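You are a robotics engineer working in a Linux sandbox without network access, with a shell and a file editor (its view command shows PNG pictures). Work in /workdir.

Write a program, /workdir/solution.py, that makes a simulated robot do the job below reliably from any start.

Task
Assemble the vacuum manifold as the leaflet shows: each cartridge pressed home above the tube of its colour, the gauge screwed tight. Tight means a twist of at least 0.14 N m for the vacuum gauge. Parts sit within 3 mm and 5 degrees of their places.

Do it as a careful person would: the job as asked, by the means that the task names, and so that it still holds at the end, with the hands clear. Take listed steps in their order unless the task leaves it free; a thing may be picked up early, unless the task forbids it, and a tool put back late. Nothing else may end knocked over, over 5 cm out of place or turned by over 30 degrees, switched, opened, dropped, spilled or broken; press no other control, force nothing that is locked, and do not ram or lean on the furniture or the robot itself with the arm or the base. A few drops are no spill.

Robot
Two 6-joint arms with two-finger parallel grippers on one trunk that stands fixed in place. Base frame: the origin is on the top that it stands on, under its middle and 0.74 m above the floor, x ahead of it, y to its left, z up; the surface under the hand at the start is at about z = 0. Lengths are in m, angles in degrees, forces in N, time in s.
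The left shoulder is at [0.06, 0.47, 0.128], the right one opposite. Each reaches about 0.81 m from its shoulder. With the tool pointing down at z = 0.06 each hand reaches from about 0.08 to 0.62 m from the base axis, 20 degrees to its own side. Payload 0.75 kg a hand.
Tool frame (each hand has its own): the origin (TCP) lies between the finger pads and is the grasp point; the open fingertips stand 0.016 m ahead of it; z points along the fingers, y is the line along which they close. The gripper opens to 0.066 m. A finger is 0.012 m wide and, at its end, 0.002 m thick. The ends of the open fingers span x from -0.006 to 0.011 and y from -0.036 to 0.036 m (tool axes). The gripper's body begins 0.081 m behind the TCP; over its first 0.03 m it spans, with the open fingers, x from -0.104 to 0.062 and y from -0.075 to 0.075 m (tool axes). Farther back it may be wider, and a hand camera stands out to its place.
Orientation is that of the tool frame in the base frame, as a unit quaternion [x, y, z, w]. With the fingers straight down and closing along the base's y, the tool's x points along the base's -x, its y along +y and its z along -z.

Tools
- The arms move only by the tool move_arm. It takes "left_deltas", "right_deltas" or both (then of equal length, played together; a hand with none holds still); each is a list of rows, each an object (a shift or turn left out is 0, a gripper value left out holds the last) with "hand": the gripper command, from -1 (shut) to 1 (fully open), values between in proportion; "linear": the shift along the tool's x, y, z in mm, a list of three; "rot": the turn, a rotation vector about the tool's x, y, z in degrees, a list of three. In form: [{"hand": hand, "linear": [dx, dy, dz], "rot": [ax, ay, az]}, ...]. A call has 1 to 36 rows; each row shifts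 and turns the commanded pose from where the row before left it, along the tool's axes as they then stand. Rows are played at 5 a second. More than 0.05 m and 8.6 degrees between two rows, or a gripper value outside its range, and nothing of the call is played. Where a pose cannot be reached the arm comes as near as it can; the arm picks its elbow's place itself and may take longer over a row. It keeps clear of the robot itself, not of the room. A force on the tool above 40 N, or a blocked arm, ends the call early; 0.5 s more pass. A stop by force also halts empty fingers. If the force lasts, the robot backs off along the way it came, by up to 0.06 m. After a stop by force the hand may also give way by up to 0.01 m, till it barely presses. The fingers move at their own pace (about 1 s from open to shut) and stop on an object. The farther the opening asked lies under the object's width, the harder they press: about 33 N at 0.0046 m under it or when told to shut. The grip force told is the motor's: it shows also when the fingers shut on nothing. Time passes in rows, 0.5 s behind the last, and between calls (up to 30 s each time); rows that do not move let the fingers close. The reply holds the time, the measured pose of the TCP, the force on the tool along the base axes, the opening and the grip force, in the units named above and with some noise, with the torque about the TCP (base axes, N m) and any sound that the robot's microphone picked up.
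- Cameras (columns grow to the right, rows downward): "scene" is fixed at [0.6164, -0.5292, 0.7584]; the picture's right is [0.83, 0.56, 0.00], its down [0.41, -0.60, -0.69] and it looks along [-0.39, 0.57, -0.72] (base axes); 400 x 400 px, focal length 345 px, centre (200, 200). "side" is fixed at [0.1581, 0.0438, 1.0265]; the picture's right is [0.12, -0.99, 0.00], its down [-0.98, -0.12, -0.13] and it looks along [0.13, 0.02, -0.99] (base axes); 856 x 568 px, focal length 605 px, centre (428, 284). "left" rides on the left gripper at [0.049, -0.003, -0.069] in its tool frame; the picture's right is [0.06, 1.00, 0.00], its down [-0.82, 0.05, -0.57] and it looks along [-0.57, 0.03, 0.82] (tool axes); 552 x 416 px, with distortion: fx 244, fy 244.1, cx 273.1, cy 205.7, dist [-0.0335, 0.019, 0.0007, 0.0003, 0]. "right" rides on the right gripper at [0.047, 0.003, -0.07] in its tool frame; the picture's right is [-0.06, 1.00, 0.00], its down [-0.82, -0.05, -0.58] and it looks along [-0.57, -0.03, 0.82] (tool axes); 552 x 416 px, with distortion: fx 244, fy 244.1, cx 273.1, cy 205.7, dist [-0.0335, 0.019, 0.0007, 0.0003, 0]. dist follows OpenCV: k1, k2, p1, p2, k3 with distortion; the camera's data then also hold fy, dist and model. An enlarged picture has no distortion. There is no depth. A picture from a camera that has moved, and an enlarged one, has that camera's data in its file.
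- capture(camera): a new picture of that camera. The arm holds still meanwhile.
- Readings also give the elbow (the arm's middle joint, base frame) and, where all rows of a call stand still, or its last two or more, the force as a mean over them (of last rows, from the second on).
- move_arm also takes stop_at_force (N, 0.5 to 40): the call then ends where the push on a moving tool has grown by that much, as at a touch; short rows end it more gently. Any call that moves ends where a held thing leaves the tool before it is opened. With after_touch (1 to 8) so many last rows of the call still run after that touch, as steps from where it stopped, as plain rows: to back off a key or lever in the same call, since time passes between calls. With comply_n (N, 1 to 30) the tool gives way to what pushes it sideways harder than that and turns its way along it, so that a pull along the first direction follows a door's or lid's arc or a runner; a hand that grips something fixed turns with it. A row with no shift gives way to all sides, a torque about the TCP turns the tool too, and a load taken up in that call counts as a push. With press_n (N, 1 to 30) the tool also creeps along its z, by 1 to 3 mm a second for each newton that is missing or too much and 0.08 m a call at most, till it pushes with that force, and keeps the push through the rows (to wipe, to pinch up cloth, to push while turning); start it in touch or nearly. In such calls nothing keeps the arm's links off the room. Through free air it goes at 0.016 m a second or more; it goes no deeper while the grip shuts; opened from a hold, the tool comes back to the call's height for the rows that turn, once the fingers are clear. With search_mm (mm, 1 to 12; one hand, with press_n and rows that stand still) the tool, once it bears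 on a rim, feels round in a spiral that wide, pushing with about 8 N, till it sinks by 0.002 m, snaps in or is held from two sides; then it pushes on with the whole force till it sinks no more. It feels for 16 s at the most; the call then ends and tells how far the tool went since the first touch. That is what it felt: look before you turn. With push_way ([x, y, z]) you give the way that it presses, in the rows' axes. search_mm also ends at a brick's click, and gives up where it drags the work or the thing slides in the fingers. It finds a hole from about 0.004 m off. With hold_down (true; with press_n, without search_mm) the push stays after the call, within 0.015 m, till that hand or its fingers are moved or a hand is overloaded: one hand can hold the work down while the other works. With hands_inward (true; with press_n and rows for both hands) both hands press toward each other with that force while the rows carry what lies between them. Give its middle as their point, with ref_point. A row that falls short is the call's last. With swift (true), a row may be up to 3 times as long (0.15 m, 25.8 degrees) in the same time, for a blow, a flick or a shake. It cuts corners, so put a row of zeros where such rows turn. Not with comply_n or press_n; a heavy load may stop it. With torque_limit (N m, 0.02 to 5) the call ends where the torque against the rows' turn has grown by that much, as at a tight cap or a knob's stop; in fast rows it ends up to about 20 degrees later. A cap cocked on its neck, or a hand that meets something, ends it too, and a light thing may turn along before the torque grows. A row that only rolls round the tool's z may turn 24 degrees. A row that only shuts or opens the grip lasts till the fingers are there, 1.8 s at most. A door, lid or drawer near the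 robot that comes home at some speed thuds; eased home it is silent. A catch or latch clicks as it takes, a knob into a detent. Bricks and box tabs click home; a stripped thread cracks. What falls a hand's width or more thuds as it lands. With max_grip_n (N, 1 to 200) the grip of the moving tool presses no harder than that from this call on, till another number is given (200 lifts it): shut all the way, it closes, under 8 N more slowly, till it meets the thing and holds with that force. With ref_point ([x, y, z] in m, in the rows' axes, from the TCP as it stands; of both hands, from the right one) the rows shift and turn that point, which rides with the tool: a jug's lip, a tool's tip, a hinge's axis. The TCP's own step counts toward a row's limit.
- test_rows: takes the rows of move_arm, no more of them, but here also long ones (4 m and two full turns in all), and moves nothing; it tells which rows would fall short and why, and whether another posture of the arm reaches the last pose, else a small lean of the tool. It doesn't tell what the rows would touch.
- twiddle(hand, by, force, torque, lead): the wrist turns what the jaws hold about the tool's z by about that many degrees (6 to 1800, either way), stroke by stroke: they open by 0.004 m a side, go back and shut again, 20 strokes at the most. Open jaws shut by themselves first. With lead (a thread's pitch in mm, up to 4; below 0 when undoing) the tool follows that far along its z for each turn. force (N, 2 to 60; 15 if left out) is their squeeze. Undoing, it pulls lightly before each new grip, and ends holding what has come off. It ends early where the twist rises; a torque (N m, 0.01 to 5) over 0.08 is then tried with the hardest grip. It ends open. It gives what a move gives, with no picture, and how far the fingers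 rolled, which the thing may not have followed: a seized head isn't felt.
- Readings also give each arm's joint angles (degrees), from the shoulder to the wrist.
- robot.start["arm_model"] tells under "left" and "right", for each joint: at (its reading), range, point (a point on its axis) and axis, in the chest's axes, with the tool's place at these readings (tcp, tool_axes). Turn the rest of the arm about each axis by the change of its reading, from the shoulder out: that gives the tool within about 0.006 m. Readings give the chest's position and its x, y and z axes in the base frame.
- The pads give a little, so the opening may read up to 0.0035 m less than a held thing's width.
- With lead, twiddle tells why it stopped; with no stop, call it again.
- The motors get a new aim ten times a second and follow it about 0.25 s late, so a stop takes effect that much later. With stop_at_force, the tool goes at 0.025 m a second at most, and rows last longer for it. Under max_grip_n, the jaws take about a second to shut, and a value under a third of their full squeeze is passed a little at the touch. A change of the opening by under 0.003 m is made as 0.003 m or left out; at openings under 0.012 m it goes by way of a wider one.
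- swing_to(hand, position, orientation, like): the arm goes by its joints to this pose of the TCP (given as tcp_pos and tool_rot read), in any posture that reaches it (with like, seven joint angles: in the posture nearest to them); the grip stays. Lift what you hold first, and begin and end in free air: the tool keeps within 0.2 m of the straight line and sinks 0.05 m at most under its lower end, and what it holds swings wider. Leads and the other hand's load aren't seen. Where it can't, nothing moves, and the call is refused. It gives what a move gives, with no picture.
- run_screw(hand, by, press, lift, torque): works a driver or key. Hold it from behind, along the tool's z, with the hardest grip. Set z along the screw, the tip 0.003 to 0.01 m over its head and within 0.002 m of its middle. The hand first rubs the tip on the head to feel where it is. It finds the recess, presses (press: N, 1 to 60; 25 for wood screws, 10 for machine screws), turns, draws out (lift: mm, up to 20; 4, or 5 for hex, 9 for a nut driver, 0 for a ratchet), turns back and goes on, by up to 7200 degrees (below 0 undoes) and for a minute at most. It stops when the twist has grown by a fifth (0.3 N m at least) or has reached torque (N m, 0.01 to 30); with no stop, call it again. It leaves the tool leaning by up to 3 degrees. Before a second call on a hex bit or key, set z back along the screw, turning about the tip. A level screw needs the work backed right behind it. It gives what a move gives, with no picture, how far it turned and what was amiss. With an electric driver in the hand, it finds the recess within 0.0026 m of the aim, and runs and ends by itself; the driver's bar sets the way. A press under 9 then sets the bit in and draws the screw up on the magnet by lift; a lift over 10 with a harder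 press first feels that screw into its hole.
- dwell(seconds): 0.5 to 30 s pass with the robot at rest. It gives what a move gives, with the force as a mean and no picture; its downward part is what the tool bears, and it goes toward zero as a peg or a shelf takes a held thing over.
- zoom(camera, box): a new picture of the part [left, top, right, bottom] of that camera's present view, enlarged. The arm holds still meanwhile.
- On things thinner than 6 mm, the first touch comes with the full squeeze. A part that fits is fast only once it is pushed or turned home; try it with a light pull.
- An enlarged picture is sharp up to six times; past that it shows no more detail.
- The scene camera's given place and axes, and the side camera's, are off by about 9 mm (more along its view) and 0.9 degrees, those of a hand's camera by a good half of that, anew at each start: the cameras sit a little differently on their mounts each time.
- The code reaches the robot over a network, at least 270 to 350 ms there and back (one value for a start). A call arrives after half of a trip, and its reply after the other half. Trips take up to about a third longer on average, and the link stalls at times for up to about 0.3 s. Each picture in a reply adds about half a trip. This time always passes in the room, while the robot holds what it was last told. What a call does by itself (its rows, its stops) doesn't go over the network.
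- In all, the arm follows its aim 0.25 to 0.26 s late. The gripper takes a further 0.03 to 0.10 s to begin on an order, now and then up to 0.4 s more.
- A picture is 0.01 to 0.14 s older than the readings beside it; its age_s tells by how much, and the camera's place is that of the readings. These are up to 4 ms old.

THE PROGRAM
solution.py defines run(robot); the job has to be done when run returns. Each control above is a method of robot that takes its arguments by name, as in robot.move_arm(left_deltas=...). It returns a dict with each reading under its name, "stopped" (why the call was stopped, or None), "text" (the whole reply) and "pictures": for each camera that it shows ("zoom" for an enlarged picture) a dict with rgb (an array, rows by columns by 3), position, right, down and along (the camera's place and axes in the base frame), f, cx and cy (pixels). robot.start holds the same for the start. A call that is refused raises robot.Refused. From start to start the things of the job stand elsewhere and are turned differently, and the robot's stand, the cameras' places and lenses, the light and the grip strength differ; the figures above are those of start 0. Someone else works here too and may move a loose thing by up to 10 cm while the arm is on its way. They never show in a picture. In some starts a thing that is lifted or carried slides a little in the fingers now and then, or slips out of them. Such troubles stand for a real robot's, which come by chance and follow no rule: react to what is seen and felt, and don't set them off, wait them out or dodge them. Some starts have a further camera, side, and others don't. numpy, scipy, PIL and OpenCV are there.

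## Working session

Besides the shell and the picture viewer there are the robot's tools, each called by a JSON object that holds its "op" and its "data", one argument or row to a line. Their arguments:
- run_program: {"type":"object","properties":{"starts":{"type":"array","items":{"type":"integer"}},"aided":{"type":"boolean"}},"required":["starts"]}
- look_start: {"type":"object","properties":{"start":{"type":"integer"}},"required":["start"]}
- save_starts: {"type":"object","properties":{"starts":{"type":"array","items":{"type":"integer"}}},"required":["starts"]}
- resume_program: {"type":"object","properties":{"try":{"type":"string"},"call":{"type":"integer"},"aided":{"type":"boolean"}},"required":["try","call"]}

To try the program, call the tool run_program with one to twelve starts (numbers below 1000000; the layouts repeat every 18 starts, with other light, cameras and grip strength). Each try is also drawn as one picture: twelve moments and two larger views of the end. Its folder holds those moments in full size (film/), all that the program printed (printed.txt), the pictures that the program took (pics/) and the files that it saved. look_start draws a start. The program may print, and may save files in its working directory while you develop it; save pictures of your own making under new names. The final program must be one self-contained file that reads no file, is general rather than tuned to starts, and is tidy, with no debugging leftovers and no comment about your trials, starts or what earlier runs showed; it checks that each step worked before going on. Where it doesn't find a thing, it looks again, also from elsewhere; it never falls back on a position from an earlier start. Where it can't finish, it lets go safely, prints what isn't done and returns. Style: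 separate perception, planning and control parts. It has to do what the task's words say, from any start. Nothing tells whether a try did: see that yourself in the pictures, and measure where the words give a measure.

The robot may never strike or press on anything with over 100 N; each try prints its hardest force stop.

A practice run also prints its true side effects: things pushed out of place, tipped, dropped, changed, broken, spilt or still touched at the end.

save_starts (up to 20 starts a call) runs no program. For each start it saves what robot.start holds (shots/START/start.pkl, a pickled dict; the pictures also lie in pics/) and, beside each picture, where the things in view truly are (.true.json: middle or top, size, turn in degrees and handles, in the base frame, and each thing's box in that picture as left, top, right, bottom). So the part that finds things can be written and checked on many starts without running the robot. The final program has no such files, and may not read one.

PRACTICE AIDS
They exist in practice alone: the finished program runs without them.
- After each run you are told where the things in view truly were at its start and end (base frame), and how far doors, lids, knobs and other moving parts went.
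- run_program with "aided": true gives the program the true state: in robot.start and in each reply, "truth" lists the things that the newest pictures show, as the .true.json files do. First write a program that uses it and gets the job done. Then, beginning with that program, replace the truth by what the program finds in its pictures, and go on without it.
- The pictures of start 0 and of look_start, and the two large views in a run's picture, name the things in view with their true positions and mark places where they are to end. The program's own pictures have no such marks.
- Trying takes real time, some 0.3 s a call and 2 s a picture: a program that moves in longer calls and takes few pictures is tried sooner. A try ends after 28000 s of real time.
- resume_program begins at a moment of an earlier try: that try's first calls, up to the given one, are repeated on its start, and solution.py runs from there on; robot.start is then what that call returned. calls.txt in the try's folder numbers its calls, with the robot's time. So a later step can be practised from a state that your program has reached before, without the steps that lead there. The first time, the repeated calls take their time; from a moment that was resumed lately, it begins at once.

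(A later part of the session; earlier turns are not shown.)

```bash
cd /workdir; cat src/j_handling.py
```

```text
# =============================================================================
# Handling: taking a thing, putting it in its place, and screwing it in
# =============================================================================

IN_HAND, SLID_IN_HAND = spread_of((2, 0.4, 2), (0.8, 3, 0.8)), spread_of((7, 1, 7), (5, 12, 2))


class Handling:
    """One hand at work on one thing."""

    def __init__(self, scout, hand, thing):
        self.scout, self.world, self.body = scout, scout.world, scout.body
        self.hand, self.arm, self.thing = hand, scout.body.arms[hand], thing

    def look(self, close=True):
        return self.scout.look(self.hand, self.thing.family(), self.thing.solids() if close else None)

    def approach(self, access, blind=False):
        """Brings the open fingers to just before the thing. False if it does not show on the way."""
        thing, arm = self.thing, self.arm
        self.body.travel(self.hand, self.hand.kinematics.solve(access.tool(thing.pose(), STANDOFF)), access.opening)
        if not (self.look(close=False).seen or self.look().seen or blind):
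            return False
        arm.slide(access.tool(thing.pose(), 22 * MM))
        if not (self.look().seen or blind):
            arm.slide(access.tool(thing.pose(), STANDOFF))
            return False
        return True

    def reach(self, access):
        """Brings the open fingers round the thing. If it does not show, it is first looked at from elsewhere."""
        thing, arm, before = self.thing, self.arm, self.thing.pose()
        if not self.approach(access):
            self.scout.verify(thing.family()[0])
            if not thing.known() or apart(before, thing.pose())[0] > 8 * MM:
                raise Trouble(f"the {thing.name} is not where it was")
            self.approach(access, blind=True)
        arm.settle(access.tool(thing.pose(), 20 * MM), 1.6 * MM, 6 * MM)
        arm.slide(access.tool(thing.pose()), pace=0.2)
        arm.settle(access.tool(thing.pose()), 1.6 * MM, 1.8 * MM)
        if apart(self.hand.pose(), access.tool(thing.pose()))[0] > 4 * MM:
            self.give_up(access, f"the fingers did not get round the {thing.name}")

    def close(self, access, force=200):
        self.arm.grip(0, max_grip_n=force)
        if not -4 * MM < self.hand.gap - access.grasp.width < 2 * MM:
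            self.give_up(access, f"the fingers did not close on the {self.thing.name}")

    def leave(self, access):
        if self.arm.strain.any():
            self.arm.slide(self.hand.pose())
        self.arm.grip(access.opening)
        self.arm.back_off(access.way * STANDOFF)

    def give_up(self, access, reason):
        self.thing.failed_grips.append(access.tool(self.thing.pose()))
        self.leave(access)
        self.thing.loosen(spread_of(4, 3))
        self.scout.verify(self.thing)
        raise Trouble(reason)

    def note_hold(self, access):
        """The thing now rides with this hand. The pads have squared it up along the line on which they close."""
        planned = inverse(turn(EZ * access.spin) @ access.grasp.T)
        off = twist_of(inverse(self.hand.pose()) @ self.thing.pose() @ inverse(planned)) * [1, 0, 1, 0, 1, 0]
        self.thing.put(self.hand, step(off) @ planned, IN_HAND, pivot=PAD)
        self.thing.width = access.grasp.width

    def take(self, access):
        """Grips the thing and lifts it clear."""
        self.reach(access)
        self.close(access)
        lift = HOVER + lift_from(Site(self.thing.parent, self.thing.placement.local()))
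        self.note_hold(access)
        self.arm.back_off(EZ * (lift + 3 * MM))
        self.check_hold()

    def check_hold(self):
        """Sees how the thing sits in the fingers now. It may have slid, or swung about the pads."""
        thing, hand, eyes = self.thing, self.hand, self.scout.eyes
        thing.loosen(IN_HAND)
        held = pose(-PAD) @ thing.placement.local()
        swung = [(hand, Placement(pose(PAD) @ turn(EY * swing * DEG) @ held, SLID_IN_HAND, PAD))
                 for swing in sorted(range(-100, 101, 20), key=abs)]
        if not eyes.choose(eyes.shoot(hand, thing.solids()), thing, [(hand, thing.placement), swung[0]], eyes.GOOD_FIT):
            eyes.choose(eyes.shoot(hand), thing, swung)


class Receiving(Handling):
    """Takes a thing out of the other hand, which holds it from below."""

    def __init__(self, scout, thing, meeting):
        super().__init__(scout, meeting.taking.hand, thing)
        self.meeting, self.giver = meeting, Handling(scout, meeting.giving.hand, thing)

    def run(self):
        self.body.travel(self.giver.hand, self.meeting.postures[0])
        self.giver.check_hold()
        self.reach(self.meeting.taking)
        self.close(self.meeting.taking)
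        self.note_hold(self.meeting.taking)
        self.giver.leave(self.meeting.giving)
        self.check_hold()

    def approach(self, access, blind=False):
        """Only now does it show which end of the thing is which."""
        thing, eyes = self.thing, self.scout.eyes
        self.body.move(self.hand, self.hand.kinematics.solve(access.tool(thing.pose(), STANDOFF)), access.opening)
        places = [(thing.parent, Placement(thing.placement.local() @ turn(EZ * spin), IN_HAND, PAD))
                  for spin in (0, np.pi)]
        if not eyes.choose(eyes.shoot(self.hand), thing, places, eyes.GOOD_FIT):
            raise Trouble(f"the {thing.name} does not show in the other hand")
        access.spin = np.pi * (thing.placement is places[1][1])
        self.arm.slide(access.tool(thing.pose(), 22 * MM))
        self.look()
        return True

    def give_up(self, access, reason):
        self.leave(access)
        raise Trouble(reason)


class Placing(Handling):
    """Puts a held thing on a site. Where the hand's own camera cannot tell well enough how the two
    are lined up, the other hand watches from the side."""

    def __init__(self, scout, thing, site):
        super().__init__(scout, thing.parent, thing)
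        self.site, self.stop = site, Stop(self.world, thing, site, taking=False)
        self.landmarks = [] if site.parent is None else site.parent.family() + [
            other for other in self.world.things if other.known() and site.parent in other.family()[:-1]]
        self.watcher, self.viewpoints = None, []
        self.plan()

    def plan(self):
        self.held = self.thing.placement.local()
        self.access = self.stop.access(self.hand, Grasp(inverse(self.held), self.thing.width))

    def tool(self, height, aim=(0, 0, 0)):
        seat = self.site.pose() @ pose(aim) @ turn(EZ * self.access.spin)
        return shifted(seat @ inverse(self.thing.placement.local()), EZ * height)

    def height(self):
        return self.thing.pose()[2, 3] - self.site.pose()[2, 3]

    def run(self):
        if self.access is None:
            raise Trouble(f"the {self.thing.name} cannot be put in its place as it is held")
        self.hover()
        if self.site.parent:
            self.insert()
        if self.site.snaps:
            self.press()
        else:
            self.lower()
        self.release()

    def hover(self):
        """Carries the thing to above its site, and makes sure that the site is still there."""
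        self.body.travel(self.hand, self.hand.kinematics.solve(self.tool(self.stop.lift + 6 * MM)))
        self.keep_plan()
        seen = self.scout.look(self.hand, self.landmarks).seen
        while self.landmarks and not seen.intersection(self.landmarks):
            if len(self.viewpoints) == 3:
                self.landmarks[0].lose()
                raise Trouble(f"the {self.landmarks[0].name} is not where it was")
            seen = self.watch()

    def has_shifted(self):
        held, middle = self.thing.placement.local(), pose(self.thing.middle)
        slid, turned = apart(self.held @ middle, held @ middle)
        if self.thing.is_round:
            turned = angle_between(self.held[:3, 2], held[:3, 2])
        return slid > 3 * MM or turned > 4 * DEG

    def keep_plan(self):
        """Looks at the hold, and plans anew if it has changed."""
        self.check_hold()
        if self.has_shifted():
            self.arm.back_off(EZ * max(self.stop.lift + 0.015 - self.height(), 0.005))
            self.plan()
            if self.access is None:
                raise Trouble(f"the {self.thing.name} has shifted in the fingers")
            self.body.move(self.hand, self.hand.kinematics.solve(self.tool(self.stop.lift + 6 * MM)))

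    def scene(self):
        """The thing where it is, and where it will enter."""
        if self.site.parent and not self.thing.is_round:
            return self.thing.solids() + self.site.parent.solids()
        return self.thing.solids() + self.thing.shape.placed(shifted(self.site.pose(), EZ * (self.site.depth - 0.015)))

    def watch(self):
        """Takes the other hand to a new view from the side. Gives the things that it sees."""
        watcher, kinematics = self.world.other(self.hand), self.hand.kinematics
        postures = [kinematics.solve(T) for T in (self.tool(0), shifted(self.tool(0), self.access.way * STANDOFF))]
        room = Room(self.world, watcher, self.body.obstacles(watcher),
                    beside=[self.hand.joints()] + [q for q in postures if q is not None])
        own = apply(self.hand.pose(), self.hand.mount.T[:3, 3])
        hidden_by = self.world.solids(*self.landmarks[:1])
        distances, slant = ((0.2, 0.4), 55 * DEG) if self.thing.is_round else ((0.25, 0.45), 45 * DEG)
        _, posture = viewpoint(room, self.scene(), hidden_by, distances, slant, [own, *self.viewpoints], self.scout.rng)
        self.body.move(watcher, posture, FULL_GAP)
        self.watcher = watcher
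        self.viewpoints.append(apply(watcher.pose(), watcher.mount.T[:3, 3]))
        return self.scout.look(watcher, [*self.landmarks, self.thing]).seen

    def observe(self):
        """Looks closely with each camera at hand. True if the thing itself was seen."""
        cameras = [self.hand, self.watcher] if self.watcher else [self.hand]
        things = [*self.landmarks, self.thing]
        return any([self.thing in self.scout.look(camera, things, self.scene()).seen for camera in cameras])

    def doubt(self):
        """How uncertain it is where the thing's foot is over its site, at the worst end."""
        covariance = self.world.expect(self.site.parent.chain(), self.thing.chain())[1]
        swing = 0 if self.thing.is_round else covariance[5, 5] * self.thing.shape.halves.max() ** 2
        return np.sqrt(eigvalsh(covariance[:2, :2])[-1] + swing)

    def insert(self):
        """Tries the mouth lightly until the thing is in it, aiming a little elsewhere after each miss."""
        above, misses = self.site.depth + 7 * MM, []
        while len(misses) < 10:
            aim = next_aim([inverse(self.site.pose()) @ follow(chain)[0] for chain in misses])
            self.line_up(above, aim, views=min(len(misses) // 2 + bool(misses or self.site.snaps), 4))
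            self.arm.heard = ""
            self.go_down(max(self.site.depth - 11 * MM, self.access.height), aim)
            self.thing.loosen(IN_HAND)
            if not self.observe():
                self.check_hold()
            if self.is_in():
                return
            misses.append(self.thing.chain())
            self.arm.back_off(EZ * (above + self.thing.slope() - self.height()))
            self.keep_plan()
        raise Trouble(f"the {self.thing.name} does not go in")

    def line_up(self, height, aim, views):
        """Holds the thing over its site, with at least so many side views, and more while in doubt."""
        if self.height() > height + 15 * MM:
            self.arm.settle(self.tool(self.height()), 2 * MM, 5 * MM)
        self.arm.slide(self.tool(height, aim))
        seen = self.observe()
        while len(self.viewpoints) < max(views, 3 * (not seen), int(min(self.doubt() / (0.42 * MM), 2))):
            self.watch()
            seen |= self.observe()
        if not seen:
            raise Trouble(f"the {self.thing.name} does not show in the fingers")
        self.arm.settle(self.tool(height - 2 * MM, aim), 1.1 * MM, 4 * MM)

    def is_in(self):
        return self.height() + self.thing.slope() < 0.98 * self.site.depth - 2 * MM or "snap" in self.arm.heard

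    def go_down(self, height, aim=(0, 0, 0)):
        """Lowers the thing to a height; to its seat, till it bears on it."""
        self.arm.slide(self.tool(height, aim), pace=0.2, strain=0)
        if height == 0:
            self.arm.slide(self.tool(0, aim), strain=self.arm.strain_for(-3 * EZ, self.site.pose()[:3, 3]))

    def lower(self):
        """Lowers the thing in stages to where it is let go, unless it is held up on the way."""
        way = self.height() - self.access.height
        for height in self.access.height + np.arange(np.ceil((way - 4 * MM) / 0.03))[::-1] * 0.028:
            self.go_down(height)
            if self.height() > height + 11 * MM:
                self.arm.back_off(EZ * (self.stop.lift - self.height()))
                raise Trouble(f"the {self.thing.name} is held up on its way down")

    def press(self):
        """Pushes straight down along the thing, ever harder, until it snaps home."""
        for force in (6, 10, 14, 18, 22, 26):
            if "snap" in self.arm.heard:
                break
            self.arm.slide(self.tool(0), strain=self.arm.strain_for(-EZ * force, self.site.pose()[:3, 3]))
            self.thing.loosen(IN_HAND)
            self.observe()

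    def release(self):
        """Lets go, backs away and sees where the thing has come to rest."""
        thing, site = self.thing, self.site
        if self.arm.strain.any():
            self.arm.slide(self.tool(self.height()) if site.snaps else self.hand.pose())
        spread = spread_of((2, 2, 3), 2.5) if site.parent else spread_of((4, 4, 0.5), (2, 2, 8))
        thing.put(site.parent, site.local @ turn(EZ * self.access.spin), spread)
        self.leave(self.access)
        if not self.observe():
            self.scout.verify(thing)


class Screwing(Handling):
    """Screws an upright thing in, stroke by stroke, until the twist says that it is tight."""

    PITCH = 1.35 * MM

    def __init__(self, scout, thing, stroke):
        super().__init__(scout, stroke.access.hand, thing)
        self.stroke, self.access = stroke, stroke.access

    def run(self):
        self.reach(self.access)
        turned, tight, snug = 0.0, False, False
        while not tight and turned < 5 * 2 * np.pi:
            self.close(self.access, 200 if snug else 20)
            start = self.hand.pose()
            if snug:
                tight, snug = self.tighten(), False
            else:
                snug = not self.turn(self.stroke.angle, 1.0, torque_limit=0.1)
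            angle = abs(rotation_vector(self.hand.pose()[:3, :3] @ start[:3, :3].T)[2])
            turned += max(angle, 20 * DEG)
            self.arm.grip(self.access.opening, max_grip_n=200)
            sunk = shifted(self.thing.placement.local(), -EZ * self.PITCH * angle / (2 * np.pi))
            self.thing.put(self.thing.parent, sunk, spread_of((0.3, 0.3, 0.6), 0.6))
            if not tight:
                self.turn(-angle, 1.0)
                self.look()
                self.arm.settle(self.access.tool(self.thing.pose()), 1.6 * MM, 2.5 * MM)
        self.leave(self.access)
        self.thing.family()[0].loosen(NUDGED)
        self.look(close=False)
        self.look()
        return tight

    def turn(self, angle, pace, **limits):
        path = self.stroke.path(angle, sink=max(angle, 0) * self.PITCH / (2 * np.pi))
        if path is None:
            self.give_up(self.access, "the stroke is out of reach")
        return self.arm.follow(path, pace, **limits)

    def tighten(self):
        """Turns on bit by bit while the seal gives way. True if the twist has been well above what counts as tight."""
        firm = 0
        for _ in range(14):
            self.turn(2 * DEG, 0.4)
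            twist = self.arm.reply[self.hand.name + "_ft_torque"][2]
            firm += twist > 0.19
            if twist > 0.38 and firm > 1 or firm == 8:
                return True
        return False
```

```bash
cd /workdir; cat src/d_world.py
```

```text
# =============================================================================
# Perception, part 2: one estimate of the arms' errors and of all things' places
#
# Whatever is seen hangs on a chain of links from the table, and so does each camera. The
# links' unknowns are fitted to all sightings at once, so every picture also calibrates its arm.
# =============================================================================

def spread_of(shift, angle):
    """Six spreads from a shift in mm and an angle in degrees, each one number or three."""
    return np.r_[np.broadcast_to(shift, 3) * MM, np.broadcast_to(angle, 3) * DEG]


class Unknown:
    """Numbers that are fitted to the pictures, each expected near zero within its spread."""

    def __init__(self, spread):
        self.spread = np.asarray(spread, float)
        self.value = np.zeros(len(self.spread))


class Placement(Unknown):
    """A pose in a parent's frame that may be off along the parent's axes and about a pivot."""

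    def __init__(self, T, spread, pivot=None):
        super().__init__(spread)
        self.T, self.pivot = T, T[:3, 3] if pivot is None else pivot

    def local(self):
        R = rotation(self.value[3:])
        return pose(self.pivot + self.value[:3] + R @ (self.T[:3, 3] - self.pivot), R @ self.T[:3, :3])

    def extend(self, parent, slopes):
        slopes[self] = slope = np.zeros((6, 6))
        slope[:3, :3] = slope[3:, 3:] = parent[:3, :3]
        slope[:3, 3:] = crossing(apply(parent, self.pivot + self.value[:3])) @ parent[:3, :3]
        return parent @ self.local()


class Posture:
    """A hand's arm at one reading of its joints."""

    def __init__(self, hand, reading):
        self.hand, self.reading, self.terms = hand, reading, hand.error_terms(reading)

    def joints(self):
        return self.reading + self.terms @ self.hand.errors.value

    def extend(self, parent, slopes):
        T, axes, points = self.hand.kinematics.chain(self.joints())
        slopes[self.hand.errors] = np.hstack([np.cross(points, axes), axes]).T @ self.terms
        return T


def follow(chain):
    """The pose at a chain's end, and how each unknown moves it (as a twist about the origin)."""
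    T, slopes = np.eye(4), {}
    for link in chain:
        T = link.extend(T, slopes)
    return T, slopes


def relate(viewer, target):
    """A target's pose in a viewer's frame, and how each unknown twists it in its own frame."""
    (A, viewer_slopes), (B, slopes) = viewer, target
    into = np.kron(np.eye(2), B[:3, :3].T)
    into[:3, 3:] = -B[:3, :3].T @ crossing(B[:3, 3])
    return inverse(A) @ B, {unknown: into @ (slopes.get(unknown, 0) - viewer_slopes.get(unknown, 0))
                            for unknown in {**slopes, **viewer_slopes}}


class Hand:
    """What is known of one arm and its hand: the joints' errors, the camera's mount, the present state.
    What the joints' errors leave unexplained is a wobble that holds only near the present posture."""

    def __init__(self, name, start):
        self.name = name
        self.kinematics = Kinematics(start["arm_model"][name], np.array(start["chest position"]))
        self.errors = Unknown(np.array([1.5, 0.8, 0.8, 3, 2, 2.2, 0.06, 0.06, 0.6, 0.4]) * DEG)
        self.mount = Placement(inverse(tool_pose(start, name)) @ camera_pose(start["pictures"][name]),
                               spread_of((4, 4, 6), 0.35))
        self.lens = View(start["pictures"][name])
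        for hull in finger_hulls(FULL_GAP, 2 * MM):
            self.lens.cover(apply(inverse(self.mount.T), hull))
        self.table_rgb = None
        self.gap = start[name + "_finger_gap"]
        self.posture = Posture(self, self.kinematics.solve(tool_pose(start, name)))
        self.wobbles, self.wobbled_at = (), None

    def read(self, T):
        """Takes in a reading of the tool's pose. An arm that waits creeps a little."""
        distance, angle = apart(self.kinematics.forward(self.posture.reading), T)
        if distance > 0.2 * MM or angle > 0.12 * DEG:
            reading = self.kinematics.solve(T)
            if reading is None:
                raise Trouble(f"the {self.name} arm is overstretched")
            self.posture = Posture(self, reading)

    def error_terms(self, reading):
        """How the errors turn the joints: an offset for each, and some give under the arm's weight."""
        return np.hstack([np.eye(6), np.diag(self.kinematics.gravity(reading))[:, 1:5]])

    def reading_for(self, joints):
        return joints - self.error_terms(joints) @ self.errors.value

    def add_wobble(self):
        if self.wobbled_at is not self.posture:
            self.wobbles += (Placement(np.eye(4), spread_of(0.3, 0.08) if self.wobbles else spread_of(0.7, 0.2)),)
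            self.wobbled_at = self.posture

    def wobble(self):
        return follow(self.wobbles)[0]

    def chain(self):
        return self.posture, *self.wobbles

    def joints(self):
        return self.posture.joints()

    def pose(self):
        return self.kinematics.forward(self.joints()) @ self.wobble()

    def spheres(self, q):
        T, _, joints = self.kinematics.chain(q)
        return np.vstack([arm_spheres(joints), placed_spheres(T, hand_spheres(round(self.gap, 3)))])


def tool_pose(reply, name):
    return pose(reply[name + "_tcp_pos"], Rotation.from_quat(reply[name + "_tool_rot"]).as_matrix())


def camera_pose(picture):
    axes = np.column_stack([picture["right"], picture["down"], picture["along"]])
    return pose(picture["position"], Rotation.from_matrix(axes).as_matrix())


class Thing:
    """A thing of the job. Its parent is the table (None), another thing or a hand."""

    def __init__(self, name, shape, rests=(np.eye(4),), grasps=(), is_round=False, exactness=1.0):
        self.name, self.shape, self.rests, self.grasps = name, shape, rests, grasps
        self.is_round, self.exactness = is_round, exactness
        self.middle = (shape.corners().min(0) + shape.corners().max(0)) / 2
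        self.parent = self.placement = self.width = self.last_pose = None
        self.failed_grips = []

    def known(self):
        return self.placement is not None and (not isinstance(self.parent, Thing) or self.parent.known())

    def chain(self):
        return (*(self.parent.chain() if self.parent else ()), self.placement)

    def pose(self):
        return (self.parent.pose() if self.parent else np.eye(4)) @ self.placement.local()

    def solids(self):
        return self.shape.placed(self.pose())

    def slope(self):
        """How much higher the highest corner of the foot is than its middle."""
        return 0 if self.is_round else np.abs(self.pose()[2, :2]) @ self.shape.halves.max(0)[:2]

    def rides_on(self, other):
        return self is other or isinstance(self.parent, Thing) and self.parent.rides_on(other)

    def put(self, parent, local, spread, pivot=None):
        self.parent = parent
        self.placement = Placement(local, spread, apply(local, self.middle) if pivot is None else pivot)

    def lose(self):
        self.last_pose, self.parent, self.placement = self.pose(), None, None

    def loosen(self, spread):
        """Allows for the thing having shifted since it was last seen."""
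        self.put(self.parent, self.placement.local(), spread, PAD if isinstance(self.parent, Hand) else None)

    def family(self):
        """The things that this one rests on, from the table up, and itself."""
        return [*(self.parent.family() if isinstance(self.parent, Thing) else ()), self]


class Sighting:
    """A fit between two chains. No fit is trusted beyond what the shapes' sizes are good for."""

    def __init__(self, camera, target, fit, exactness=1.0):
        self.camera, self.target, self.T, self.quality = camera, target, fit.T, fit.quality
        inexact = np.diag(spread_of(0.15, 0.1) ** 2) + np.outer(fit.ranging, fit.ranging) * (0.12 * MM) ** 2
        soften = np.linalg.inv(np.eye(6) + fit.information @ inexact / exactness ** 2)
        self.information = soften @ fit.information
        self.middle = np.linalg.solve(self.information + np.diag(spread_of(50, 50) ** -2), soften @ fit.pull)

    def miss(self, T):
        return twist_of(inverse(self.T) @ T) - self.middle


class World:
    """The things, the hands and the fit over all sightings. The newest sightings are weighed anew
    at every step; older ones are folded into fixed normal equations."""

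    RECENT = 50

    def __init__(self, hands, things):
        self.hands, self.things = hands, things
        self.sightings, self.columns, self.factor = [], {}, None
        self.normal, self.pull = np.zeros((0, 0)), np.zeros(0)

    def solids(self, *left_out):
        """The table and all on it, but for these things, what rides on them and what is held."""
        return joined([TABLE_TOP, POLE] + [
            thing.solids() for thing in self.things
            if thing.known() and thing.parent not in self.hands and not any(map(thing.rides_on, left_out))])

    def other(self, hand):
        return self.hands[hand is self.hands[0]]

    def held_by(self, hand):
        return next((thing for thing in self.things if thing.parent is hand and thing.known()), None)

    def expect(self, camera, target):
        """The pose of one chain's end as seen from another's, and its covariance."""
        T, slopes = relate(follow(camera), follow(target))
        covariance = np.diag(spread_of(0.05, 0.02) ** 2)
        fitted = np.zeros((6, len(self.pull)))
        for unknown, slope in slopes.items():
            slope = slope * unknown.spread
            if unknown in self.columns:
                fitted[:, self.columns[unknown]] = slope
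            else:
                covariance += slope @ slope.T
        return T, covariance + (fitted @ cho_solve(self.factor, fitted.T, check_finite=False) if self.factor else 0)

    def surprise(self, sighting):
        """How many spreads a sighting lies from what was expected."""
        T, covariance = self.expect(sighting.camera, sighting.target)
        miss, information = sighting.miss(T), sighting.information
        return np.sqrt(abs(miss @ np.linalg.solve(np.eye(6) + information @ covariance, information @ miss)))

    def add(self, sighting):
        for unknown in {**follow(sighting.camera)[1], **follow(sighting.target)[1]}:
            if unknown not in self.columns:
                size, count = len(self.pull), len(unknown.value)
                self.columns[unknown] = np.arange(size, size + count)
                self.normal, self.pull = np.pad(self.normal, (0, count)), np.pad(self.pull, (0, count))
                self.normal[size:, size:] = np.eye(count)
        self.sightings.append(sighting)
        if len(self.sightings) > self.RECENT:
            self.enter([self.sightings.pop(0)], self.normal, self.pull)
        for attempt in range(5):
            if self.improve(trusted=sighting if attempt == 0 else None) < 1 * DEG:
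                break

    def enter(self, sightings, normal, pull, trusted=None):
        """Adds sightings to normal equations, in units of the spreads; those that disagree lose weight."""
        ends = functools.cache(follow)
        for sighting in sightings:
            T, slopes = relate(ends(sighting.camera), ends(sighting.target))
            slope = np.hstack([slope * unknown.spread for unknown, slope in slopes.items()])
            columns = np.concatenate([self.columns[unknown] for unknown in slopes])
            miss = sighting.miss(T)
            weight = 1 if sighting is trusted else 1 / (1 + miss @ sighting.information @ miss / 16)
            weighted = weight * slope.T @ sighting.information
            normal[np.ix_(columns, columns)] += weighted @ slope
            pull[columns] += weighted @ (sum(slope @ unknown.value for unknown, slope in slopes.items()) - miss)

    def improve(self, trusted):
        """One Gauss-Newton step. Gives the largest change."""
        normal, pull = self.normal.copy(), self.pull.copy()
        self.enter(self.sightings, normal, pull, trusted)
        self.factor = cho_factor(normal, overwrite_a=True, check_finite=False)
        values, largest = cho_solve(self.factor, pull, check_finite=False), 0
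        for unknown, columns in self.columns.items():
            value = values[columns] * unknown.spread
            unknown.value, largest = value, max(largest, np.abs(value - unknown.value).max())
        return largest
```

```bash
cd /workdir; sed -n 1,175p src/h_control.py; grep -n "def next_aim" -A16 src/*.py | cut -d- -f3-
```

```text
# =============================================================================
# Control: moving a soft arm with friction in its joints to where it is meant to be
# =============================================================================

class Arm:
    """Each joint's command leads the joint by its friction and, in contact, by a strain. Where the
    arm comes to rest also scatters, so only a part of each miss is put down to the command."""

    STIFFNESS = np.array([43, 215, 190, 10, 37, 10])

    def __init__(self, robot, world, hand):
        self.robot, self.world, self.hand = robot, world, hand
        self.rested_at = hand.posture.reading
        self.lead, self.strain, self.scatter = np.zeros((3, 6))
        self.reply, self.heard = None, ""

    def call(self, **arguments):
        """Moves the arm, takes in the readings, and notices a lost load. False if the move ended early."""
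        try:
            self.reply = reply = self.robot.move_arm(**arguments)
        except self.robot.Refused as refusal:
            raise Trouble(f"a move was refused ({refusal})")
        self.heard += str(reply.get("heard", ""))
        for hand in self.world.hands:
            hand.read(tool_pose(reply, hand.name))
            hand.gap = reply[hand.name + "_finger_gap"]
        loads = filter(None, map(self.world.held_by, self.world.hands))
        lost = next((load for load in loads if load.parent.gap < load.width - 5 * MM), None)
        stopped = reply["stopped"] or "hand out of reach" in reply["text"]
        if stopped or lost:
            self.rested_at = self.hand.posture.reading
            self.lead, self.strain, self.scatter = -self.friction(self.rested_at)[0], np.zeros(6), np.zeros(6)
        if lost:
            lost.lose()
            raise Trouble(f"the {lost.name} slipped out of the fingers")
        return not stopped

    def rows(self, rows, **limits):
        return all(self.call(**{self.hand.name + "_deltas": rows[first:first + 36]}, **limits)
                   for first in range(0, len(rows), 36))

    def can_follow(self, path):
        """Asks the robot whether it would keep clear of itself along a path."""
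        picks = np.linspace(0, len(path) - 1, 30).round().astype(int)
        poses = [self.hand.kinematics.forward(self.hand.reading_for(q)) for q in path[picks]]
        rows = [row_between(A, B) for A, B in zip(poses, poses[1:])]
        try:
            return "would fall short" not in self.robot.test_rows(**{self.hand.name + "_deltas": rows})["text"]
        except self.robot.Refused:
            return False

    def friction(self, q):
        """The middle and half the width of the band in which each joint's command can lie without moving it."""
        load = self.hand.kinematics.gravity(q)[1]
        return (np.array([0, -0.12 * load, 0, 0, 0, 0]) * DEG,
                np.array([0.12, 0.1 + 0.08 * abs(load), 0.3, 0.13, 0.2, 0.12]) * DEG)

    def strain_for(self, force, point):
        """The strain with which the hand exerts this force at a point, and no torque about it."""
        wrench = np.r_[force, np.cross(point - self.hand.pose()[:3, 3], force)]
        return self.hand.kinematics.jacobian(self.hand.joints()).T @ wrench / self.STIFFNESS

    def follow(self, path, pace=1.0, gap=None, strain=None, **limits):
        """Plays a path of joint angles from where the arm is. A move into contact names the strain
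        to end with; any other move lets the strain go. False if the move was stopped."""
        kinematics, here = self.hand.kinematics, self.rested_at
        readings = np.array([self.hand.posture.reading] + [self.hand.reading_for(q) for q in self.timed(path, pace)])
        strains = np.linspace(self.strain, np.zeros(6) if strain is None else strain, len(readings))
        commands = [kinematics.forward(here + self.friction(here)[0] + self.lead + self.strain - self.scatter)]
        self.lead = self.lead + here - readings[0]
        for before, q, self.strain in zip(readings, readings[1:], strains[1:]):
            middle, width = self.friction(q)
            self.lead = np.clip(self.lead + 8 * (q - before), -width, width)
            commands.append(kinematics.forward(q + middle + self.lead + self.strain))
        rows = [row for A, B in zip(commands, commands[1:]) for row in rows_between(A, B)] + [{}, {}]
        if gap is not None:
            rows[0]["hand"] = grip_value(gap)
        self.rested_at, self.scatter = readings[-1], np.zeros(6)
        if not self.rows(rows, **limits):
            return False
        self.rested_at = self.hand.posture.reading
        if strain is None:
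            self.scatter = 0.4 * (self.rested_at - readings[-1])
        else:
            self.strain = self.strain + readings[-1] - self.rested_at
        return True

    def timed(self, path, pace):
        """One posture for each row, easing in and out."""
        poses = [self.hand.kinematics.forward(q) for q in path]
        lengths = [max(*(np.array(apart(A, B)) / (0.042, 7.5 * DEG)), np.abs(a - b).max() / (9 * DEG), 1e-6)
                   for A, B, a, b in zip(poses, poses[1:], path, path[1:])]
        way = np.r_[0, np.cumsum(lengths)]
        count = int(way[-1] / pace) + 3
        speeds = np.minimum(np.minimum(np.arange(count), np.arange(count)[::-1]) + 1, 3)
        marks = way[-1] * np.cumsum(speeds) / speeds.sum()
        return np.column_stack([np.interp(marks, way, joint) for joint in np.transpose(path)])

    def line_to(self, T):
        unwobble = inverse(self.hand.wobble())
        return straight(self.hand, self.hand.pose() @ unwobble, T @ unwobble)

    def slide(self, T, pace=0.4, **options):
        """Moves the tool in a straight line. False if the move was stopped."""
        path = self.line_to(T)
        if path is None:
            raise Trouble("the way is out of reach")
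        return self.follow(path, pace, **options)

    def settle(self, T, tolerance, slack):
        """Corrects the tool's place until it is within the tolerance sideways and within the slack in height."""
        for _ in range(3):
            miss, angle = self.hand.pose()[:3, 3] - T[:3, 3], apart(self.hand.pose(), T)[1]
            if np.linalg.norm(miss[:2]) < tolerance and abs(miss[2]) < slack and angle < 1 * DEG:
                return
            self.slide(T)

    def back_off(self, shift):
        """Shifts the hand in a straight line by this much, or as far as the arm can."""
        for share in (1, 0.8, 0.6, 0.4, 0.2):
            T = shifted(self.hand.pose(), shift * share)
            if self.line_to(T) is not None and self.hand.kinematics.solve(T)[2] > 22 * DEG:
                self.slide(T)
                return

    def grip(self, gap, **limits):
        self.rows([{"hand": grip_value(gap)}], **limits)


class Body:
    """Both arms, of which one at a time travels through free air."""

    def __init__(self, robot, world):
        self.world, self.arms = world, {hand: Arm(robot, world, hand) for hand in world.hands}
        self.keep_out = []

    def park(self, hand):
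        if np.abs(hand.joints() - parked(hand)).max() > 5 * DEG:
            self.move(hand, parked(hand))

    def travel(self, hand, goal, gap=None):
        """Takes one arm to a posture, with the other arm out of the way."""
        self.park(self.world.other(hand))
        self.move(hand, goal, gap)

    def obstacles(self, hand):
        load = self.world.held_by(self.world.other(hand))
        return joined([self.world.solids(), *self.keep_out, *([load.solids()] if load else ())])

    def route(self, room, goal, gap):
        paths = itertools.islice(room.routes(room.hand.joints(), goal, gap), 6)
        return next(filter(self.arms[room.hand].can_follow, paths), None)

    def move(self, hand, goal, gap=None):
        if goal is None:
            raise Trouble(f"the {hand.name} arm does not reach")
        load, widest = self.world.held_by(hand), max(hand.gap, gap or 0)
        room = Room(self.world, hand, self.obstacles(hand), load and load.shape.placed(load.placement.local()),
                    beside=[self.world.other(hand).joints()])
        path = self.route(room, goal, widest)
        if path is None:
            self.arms[hand].back_off(0.06 * EZ)
            path = self.route(room, goal, widest)
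        if path is None:
            raise Trouble(f"there is no free way for the {hand.name} arm")
        hand.wobbles = ()
        if not self.arms[hand].follow(path, pace=0.7 if load else 1.0, gap=gap):
            raise Trouble(f"the {hand.name} arm was stopped on its way")


def grip_value(gap):
    return float(np.clip(2 * gap / FULL_GAP - 1, -1, 1))

src/g_transfers.py:291:def next_aim(misses):
    """Where to aim a thing at its site, given its poses there when it did not go in. The likeliest
    place for the mouth is near, not where it has been tried, and away from an end that stayed up."""
    grid = np.mgrid[-5:5.1:0.5, -5:5.1:0.5].reshape(2, -1).T * MM
    chance = 1 / (1 + (grid ** 2).sum(1) / (2 * MM) ** 2) ** 2
    for T in misses:
        chance *= 1 - 0.7 * (np.linalg.norm(grid - T[:2, 3], axis=1) < PLAY)
        if np.linalg.norm(T[:2, 2]) > np.sin(2.5 * DEG):
            chance *= 1 - 0.8 * ((grid - T[:2, 3]) @ T[:2, 2] < 0)
    return np.r_[grid[np.argmax((cdist(grid, grid) < PLAY) @ chance)], 0]


class Stroke:
    """A turn of the hand about an upright round thing, clockwise from a first spin."""

    def __init__(self, access, angle):
        self.access, self.angle = access, angle
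```

```bash
cd /workdir; awk '$1>=418 && $1<=447 || $1>=493 && $1<=503' runs/043_start89/notes.txt | cut -c1-130
```

```text
418   choose blue cartridge 0 slid [ 0.1  0.1 -2.1] [ 0.2 -0.5  0. ] 
418 PUT blue cartridge on lid t=869 h 0 open 29 cost 0.4
422   choose blue cartridge 0 slid [-0.2 -0.1 -0.2] [-0.   0.6 -0. ] 
423   l see lid q0.78 n35 moved [ 1.2 -1.3  1.9] [-0.2 -0.4 -0. ]
423   l see red cartridge q0.71 n40 moved [-0.4  0.1  0.4] [-0.   0.1  0.1]
423   l see yellow cartridge q0.61 n34 moved [0.2 0.  0.2] [-0.1  0.2  0. ]
424   slide 12: off [-0.3 -0.4  1.4] 0.2° F [ 0.5 -0.7  2.9]
425   l see lid q0.86 n19 moved [ 0.2 -0.   0.1] [ 0.  -0.1  0. ]
425   l see red cartridge q0.52 n16 moved [-0.3  0.1  0.1] [-0.   0.   0.1]
425   l see yellow cartridge q0.57 n72 moved [-0.1 -0.   0.7] [ 0.1  0.1 -0. ]
425   l see blue cartridge q0.68 n100 moved [-0.  0. -0.] [0. 0. 0.]
425   foot [ 0.5 -3.7 18. ] tilt [1.  0.2] doubt 0.57 
425   WATCH
428   r see tank q0.87 n20 moved [-1.1  0.9  0.6] [0.2 0.2 0. ]
428   r see lid q0.78 n85 moved [-0.3  0.2  0.5] [ 0.  -0.2  0.2]
428   r see red cartridge q0.72 n55 moved [-0.2 -0.2  0.4] [-0.  -0.   0.1]
428   r see yellow cartridge q0.69 n25 moved [0.  0.1 0.1] [-0. -0. -0.]
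428   r see gauge q0.73 n49 moved [ 0.2 -0.4 -0.3] [0.1 0.1 0.1]
428   r see blue cartridge q0.65 n58 moved [-1.7 -0.4  0.3] [ 0.2 -0.6 -0.1]
429   l see lid q0.77 n16 moved [-0.  -0.3 -0. ] [-0. -0.  0.]
429   l see red cartridge q0.57 n16 moved [-0.3  0.1  0.1] [-0.  -0.   0.1]
429   l see yellow cartridge q0.59 n72 moved [-0.1 -0.1  0.4] [ 0.   0.1 -0. ]
429   l see blue cartridge q0.64 n106 moved [ 0.1  0.  -0.1] [-0.   0.2  0. ]
430   r see tank q0.83 n19 moved [ 0.4 -0.1 -0.1] [-0.  -0.1 -0.1]
430   r see lid q0.77 n91 moved [-0.2  0.2  0. ] [-0.  -0.1 -0. ]
430   r see red cartridge q0.80 n89 moved [ 0.1  0.2 -0.3] [ 0. -0. -0.]
430   r see yellow cartridge q0.73 n82 moved [-0.   0.1 -0.1] [ 0.   0.1 -0. ]
430   r see gauge q0.63 n20 moved [ 0.1 -0.2 -0.1] [ 0. -0.  0.]
430   r see blue cartridge q0.72 n141 moved [-0.2  0.2  0.4] [-0.2 -0.2 -0.1]
430   foot [-0.3 -3.3 17.7] tilt [ 0.3 -0. ] doubt 0.21 
431   slide 4: off [0.4 1.  0.8] 0.1° F [ 0.4 -3.9 -2.8]
432   slide 15: off [ 0.3 -0.5  8. ] 0.8° F [-1.3 11.3 11.7]
433   slide 8: off [ 0.4 -0.4  7.9] 1.0° F [ 0.8  4.6 20. ]
434   l see red cartridge q0.71 n26 moved [-0.3  0.1 -0.6] [-0.1 -0.   0.1]
434   l see yellow cartridge q0.58 n81 moved [-0.  -0.1  0.3] [-0.1  0.   0.1]
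434   l see gauge q0.54 n19 moved [-0.3 -0.  -0.3] [ 0.1  0.  -0.1]
434   l see blue cartridge q0.69 n97 moved [ 0.8  0.1 -0.2] [-0.   0.4 -0. ]
435   r see tank q0.83 n19 moved [0.1 0.1 0. ] [ 0. -0. -0.]
435   r see lid q0.78 n80 moved [-0.2  0.1  0.1] [ 0. -0. -0.]
435   r see red cartridge q0.92 n38 moved [0.1 0.  0.1] [ 0. -0.  0.]
435   r see yellow cartridge q0.69 n110 moved [-0.   0.1 -0.2] [ 0.1  0.  -0. ]
435   r see blue cartridge q0.79 n135 moved [-1.2  0.1  0.7] [-0.2 -0.3 -0.1]
435   foot [ 1.1 -3.9  9.2] tilt [0.6 0.9] doubt 0.28 
435   NOT IN 9.2 + 0.0
436   slide 7: off [-1.  -0.7 -1.8] 0.3° F [-0.1  2.5 -3.4]
437   choose blue cartridge 0 slid [ 1.4  0.4 -0.4] [ 0.6 -0.2  0. ] 
438   slide 8: off [ 0.1 -1.7 -3.3] 0.1° F [ -0.6 -11.2  -5. ]
439   l see yellow cartridge q0.55 n77 moved [ 0.2 -0.1  0.2] [-0.1  0.1 -0. ]
439   l see blue cartridge q0.67 n105 moved [-0.1 -0.1 -0. ] [-0.2  0.3  0. ]
440   r see tank q0.83 n19 moved [ 0. -0. -0.] [-0.  0. -0.]
440   r see lid q0.78 n86 moved [-0.1  0.1  0. ] [ 0.  -0.1  0. ]
440   r see red cartridge q0.80 n66 moved [ 0.   0.1 -0. ] [ 0. -0.  0.]
440   r see yellow cartridge q0.70 n95 moved [-0.   0.1 -0.1] [ 0.  0. -0.]
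440   r see blue cartridge q0.75 n139 moved [-1.2  0.   0.8] [-0.3 -0.2 -0.1]
440   foot [-0.6 -5.7 14.5] tilt [1.1 0.4] doubt 0.29 
441   slide 6: off [-0.1 -0.4  0.7] 0.3° F [  1.5 -11.4  -4.1]
442   slide 15: off [ 0.2 -1.   8.5] 0.9° F [-2.4 -2.1  9.1]
443   slide 9: off [ 0.5 -0.1  8.4] 1.4° F [-0.1 -0.5 17.7]
444   l see red cartridge q0.72 n25 moved [-0.4  0.1 -0.2] [-0.1 -0.   0.1]
444   l see yellow cartridge q0.56 n80 moved [-0.1 -0.2  0.5] [-0.1  0.   0.1]
444   l see blue cartridge q0.52 n91 moved [-2.1 -0.4  1. ] [-1.1  5.1 -0.1]
445   r see tank q0.81 n20 moved [ 0.2 -0.3 -0.2] [-0.1 -0.  -0. ]
445   r see lid q0.76 n82 moved [ 0.   0.  -0.1] [ 0. -0.  0.]
445   r see red cartridge q0.92 n38 moved [ 0.1  0.1 -0. ] [ 0. -0.  0.]
445   r see yellow cartridge q0.71 n111 moved [-0.   0.1 -0.3] [ 0.1  0.  -0. ]
445   r see gauge q0.66 n18 moved [ 0.1 -0.3 -0.1] [ 0. -0.  0.]
445   r MISS blue cartridge q0.76 n134
445   foot [-3.8 -5.4 10.2] tilt [5.6 2.3] doubt 0.79 
445   NOT IN 10.2 + 0.0
446   slide 6: off [ 0.2  0.4 -1.5] 0.5° F [-0.3 -2.5 -6.3]
447   choose blue cartridge 0 slid [0.8 0.1 0.1] [ 0.1 -0.9 -0. ] 
493   slide 6: off [ 0.   0.6 -2.3] 0.5° F [ 0.2 -0.7 -5.4]
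494   choose blue cartridge 0 slid [-1.2  0.2 -0.2] [0.1 1.  0. ] 
495   slide 7: off [ 0.3  0.2 -0.7] 0.3° F [  0.4 -11.3  -5.7]
496   l see lid q0.76 n18 moved [-0.2  0.1 -0.3] [ 0.  0. -0.]
496   l see red cartridge q0.80 n17 moved [-0.2  0.   0. ] [-0.  -0.   0.1]
496   l see yellow cartridge q0.62 n74 moved [-0.  -0.1  0.3] [-0.   0.1 -0. ]
496   l MISS blue cartridge q0.49 n100
497   r see lid q0.62 n100 moved [0.1 0.2 0.1] [ 0.  -0.1 -0. ]
497   r see red cartridge q0.72 n26 moved [-0.  -0.   0.2] [ 0.1 -0.1  0. ]
497   r see yellow cartridge q0.77 n144 moved [-0.1  0.  -0.2] [-0.  0. -0.]
497   r see blue cartridge q0.85 n115 moved [-0.3 -0.1 -0. ] [-0.3  0.  -0. ]
497   foot [ 1.3 -3.6 17. ] tilt [0.6 0.3] doubt 0.34 
498   slide 4: off [-0.2  0.3  1.6] 0.3° F [ 1.5 -7.5 -4.1]
499   slide 16: off [-0.2 -0.8  9.4] 0.7° F [-1.5  7.2 12. ]
500   slide 9: off [-0.1 -0.5  9.4] 1.3° F [ 0.6  3.3 19.9]
501   l see red cartridge q0.87 n26 moved [-0.1 -0.1 -0.3] [-0.1  0.   0. ]
501   l see yellow cartridge q0.58 n83 moved [-0.1 -0.2  0.3] [-0.   0.   0.1]
501   l MISS gauge q0.36 n30
501   l see blue cartridge q0.55 n107 moved [-0.3 -0.   0.3] [ 0.6 -0.9  0. ]
502   r see lid q0.62 n96 moved [ 0.2  0.  -0. ] [ 0.  -0.1 -0. ]
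502   r see red cartridge q0.69 n18 moved [0. 0. 0.] [ 0. -0.  0.]
502   r see yellow cartridge q0.81 n139 moved [-0.1  0.  -0.1] [-0.  0.  0.]
502   r see blue cartridge q0.78 n99 moved [ 0.3  0.1 -0.3] [-0.2  0.8  0. ]
502   foot [ 0.7 -3.9 10.2] tilt [0.3 0.7] doubt 0.36 
502   NOT IN 10.2 + 0.0
503   slide 6: off [-0.   0.4 -1.7] 0.8° F [ 1.1 -1.  -6.6]
```

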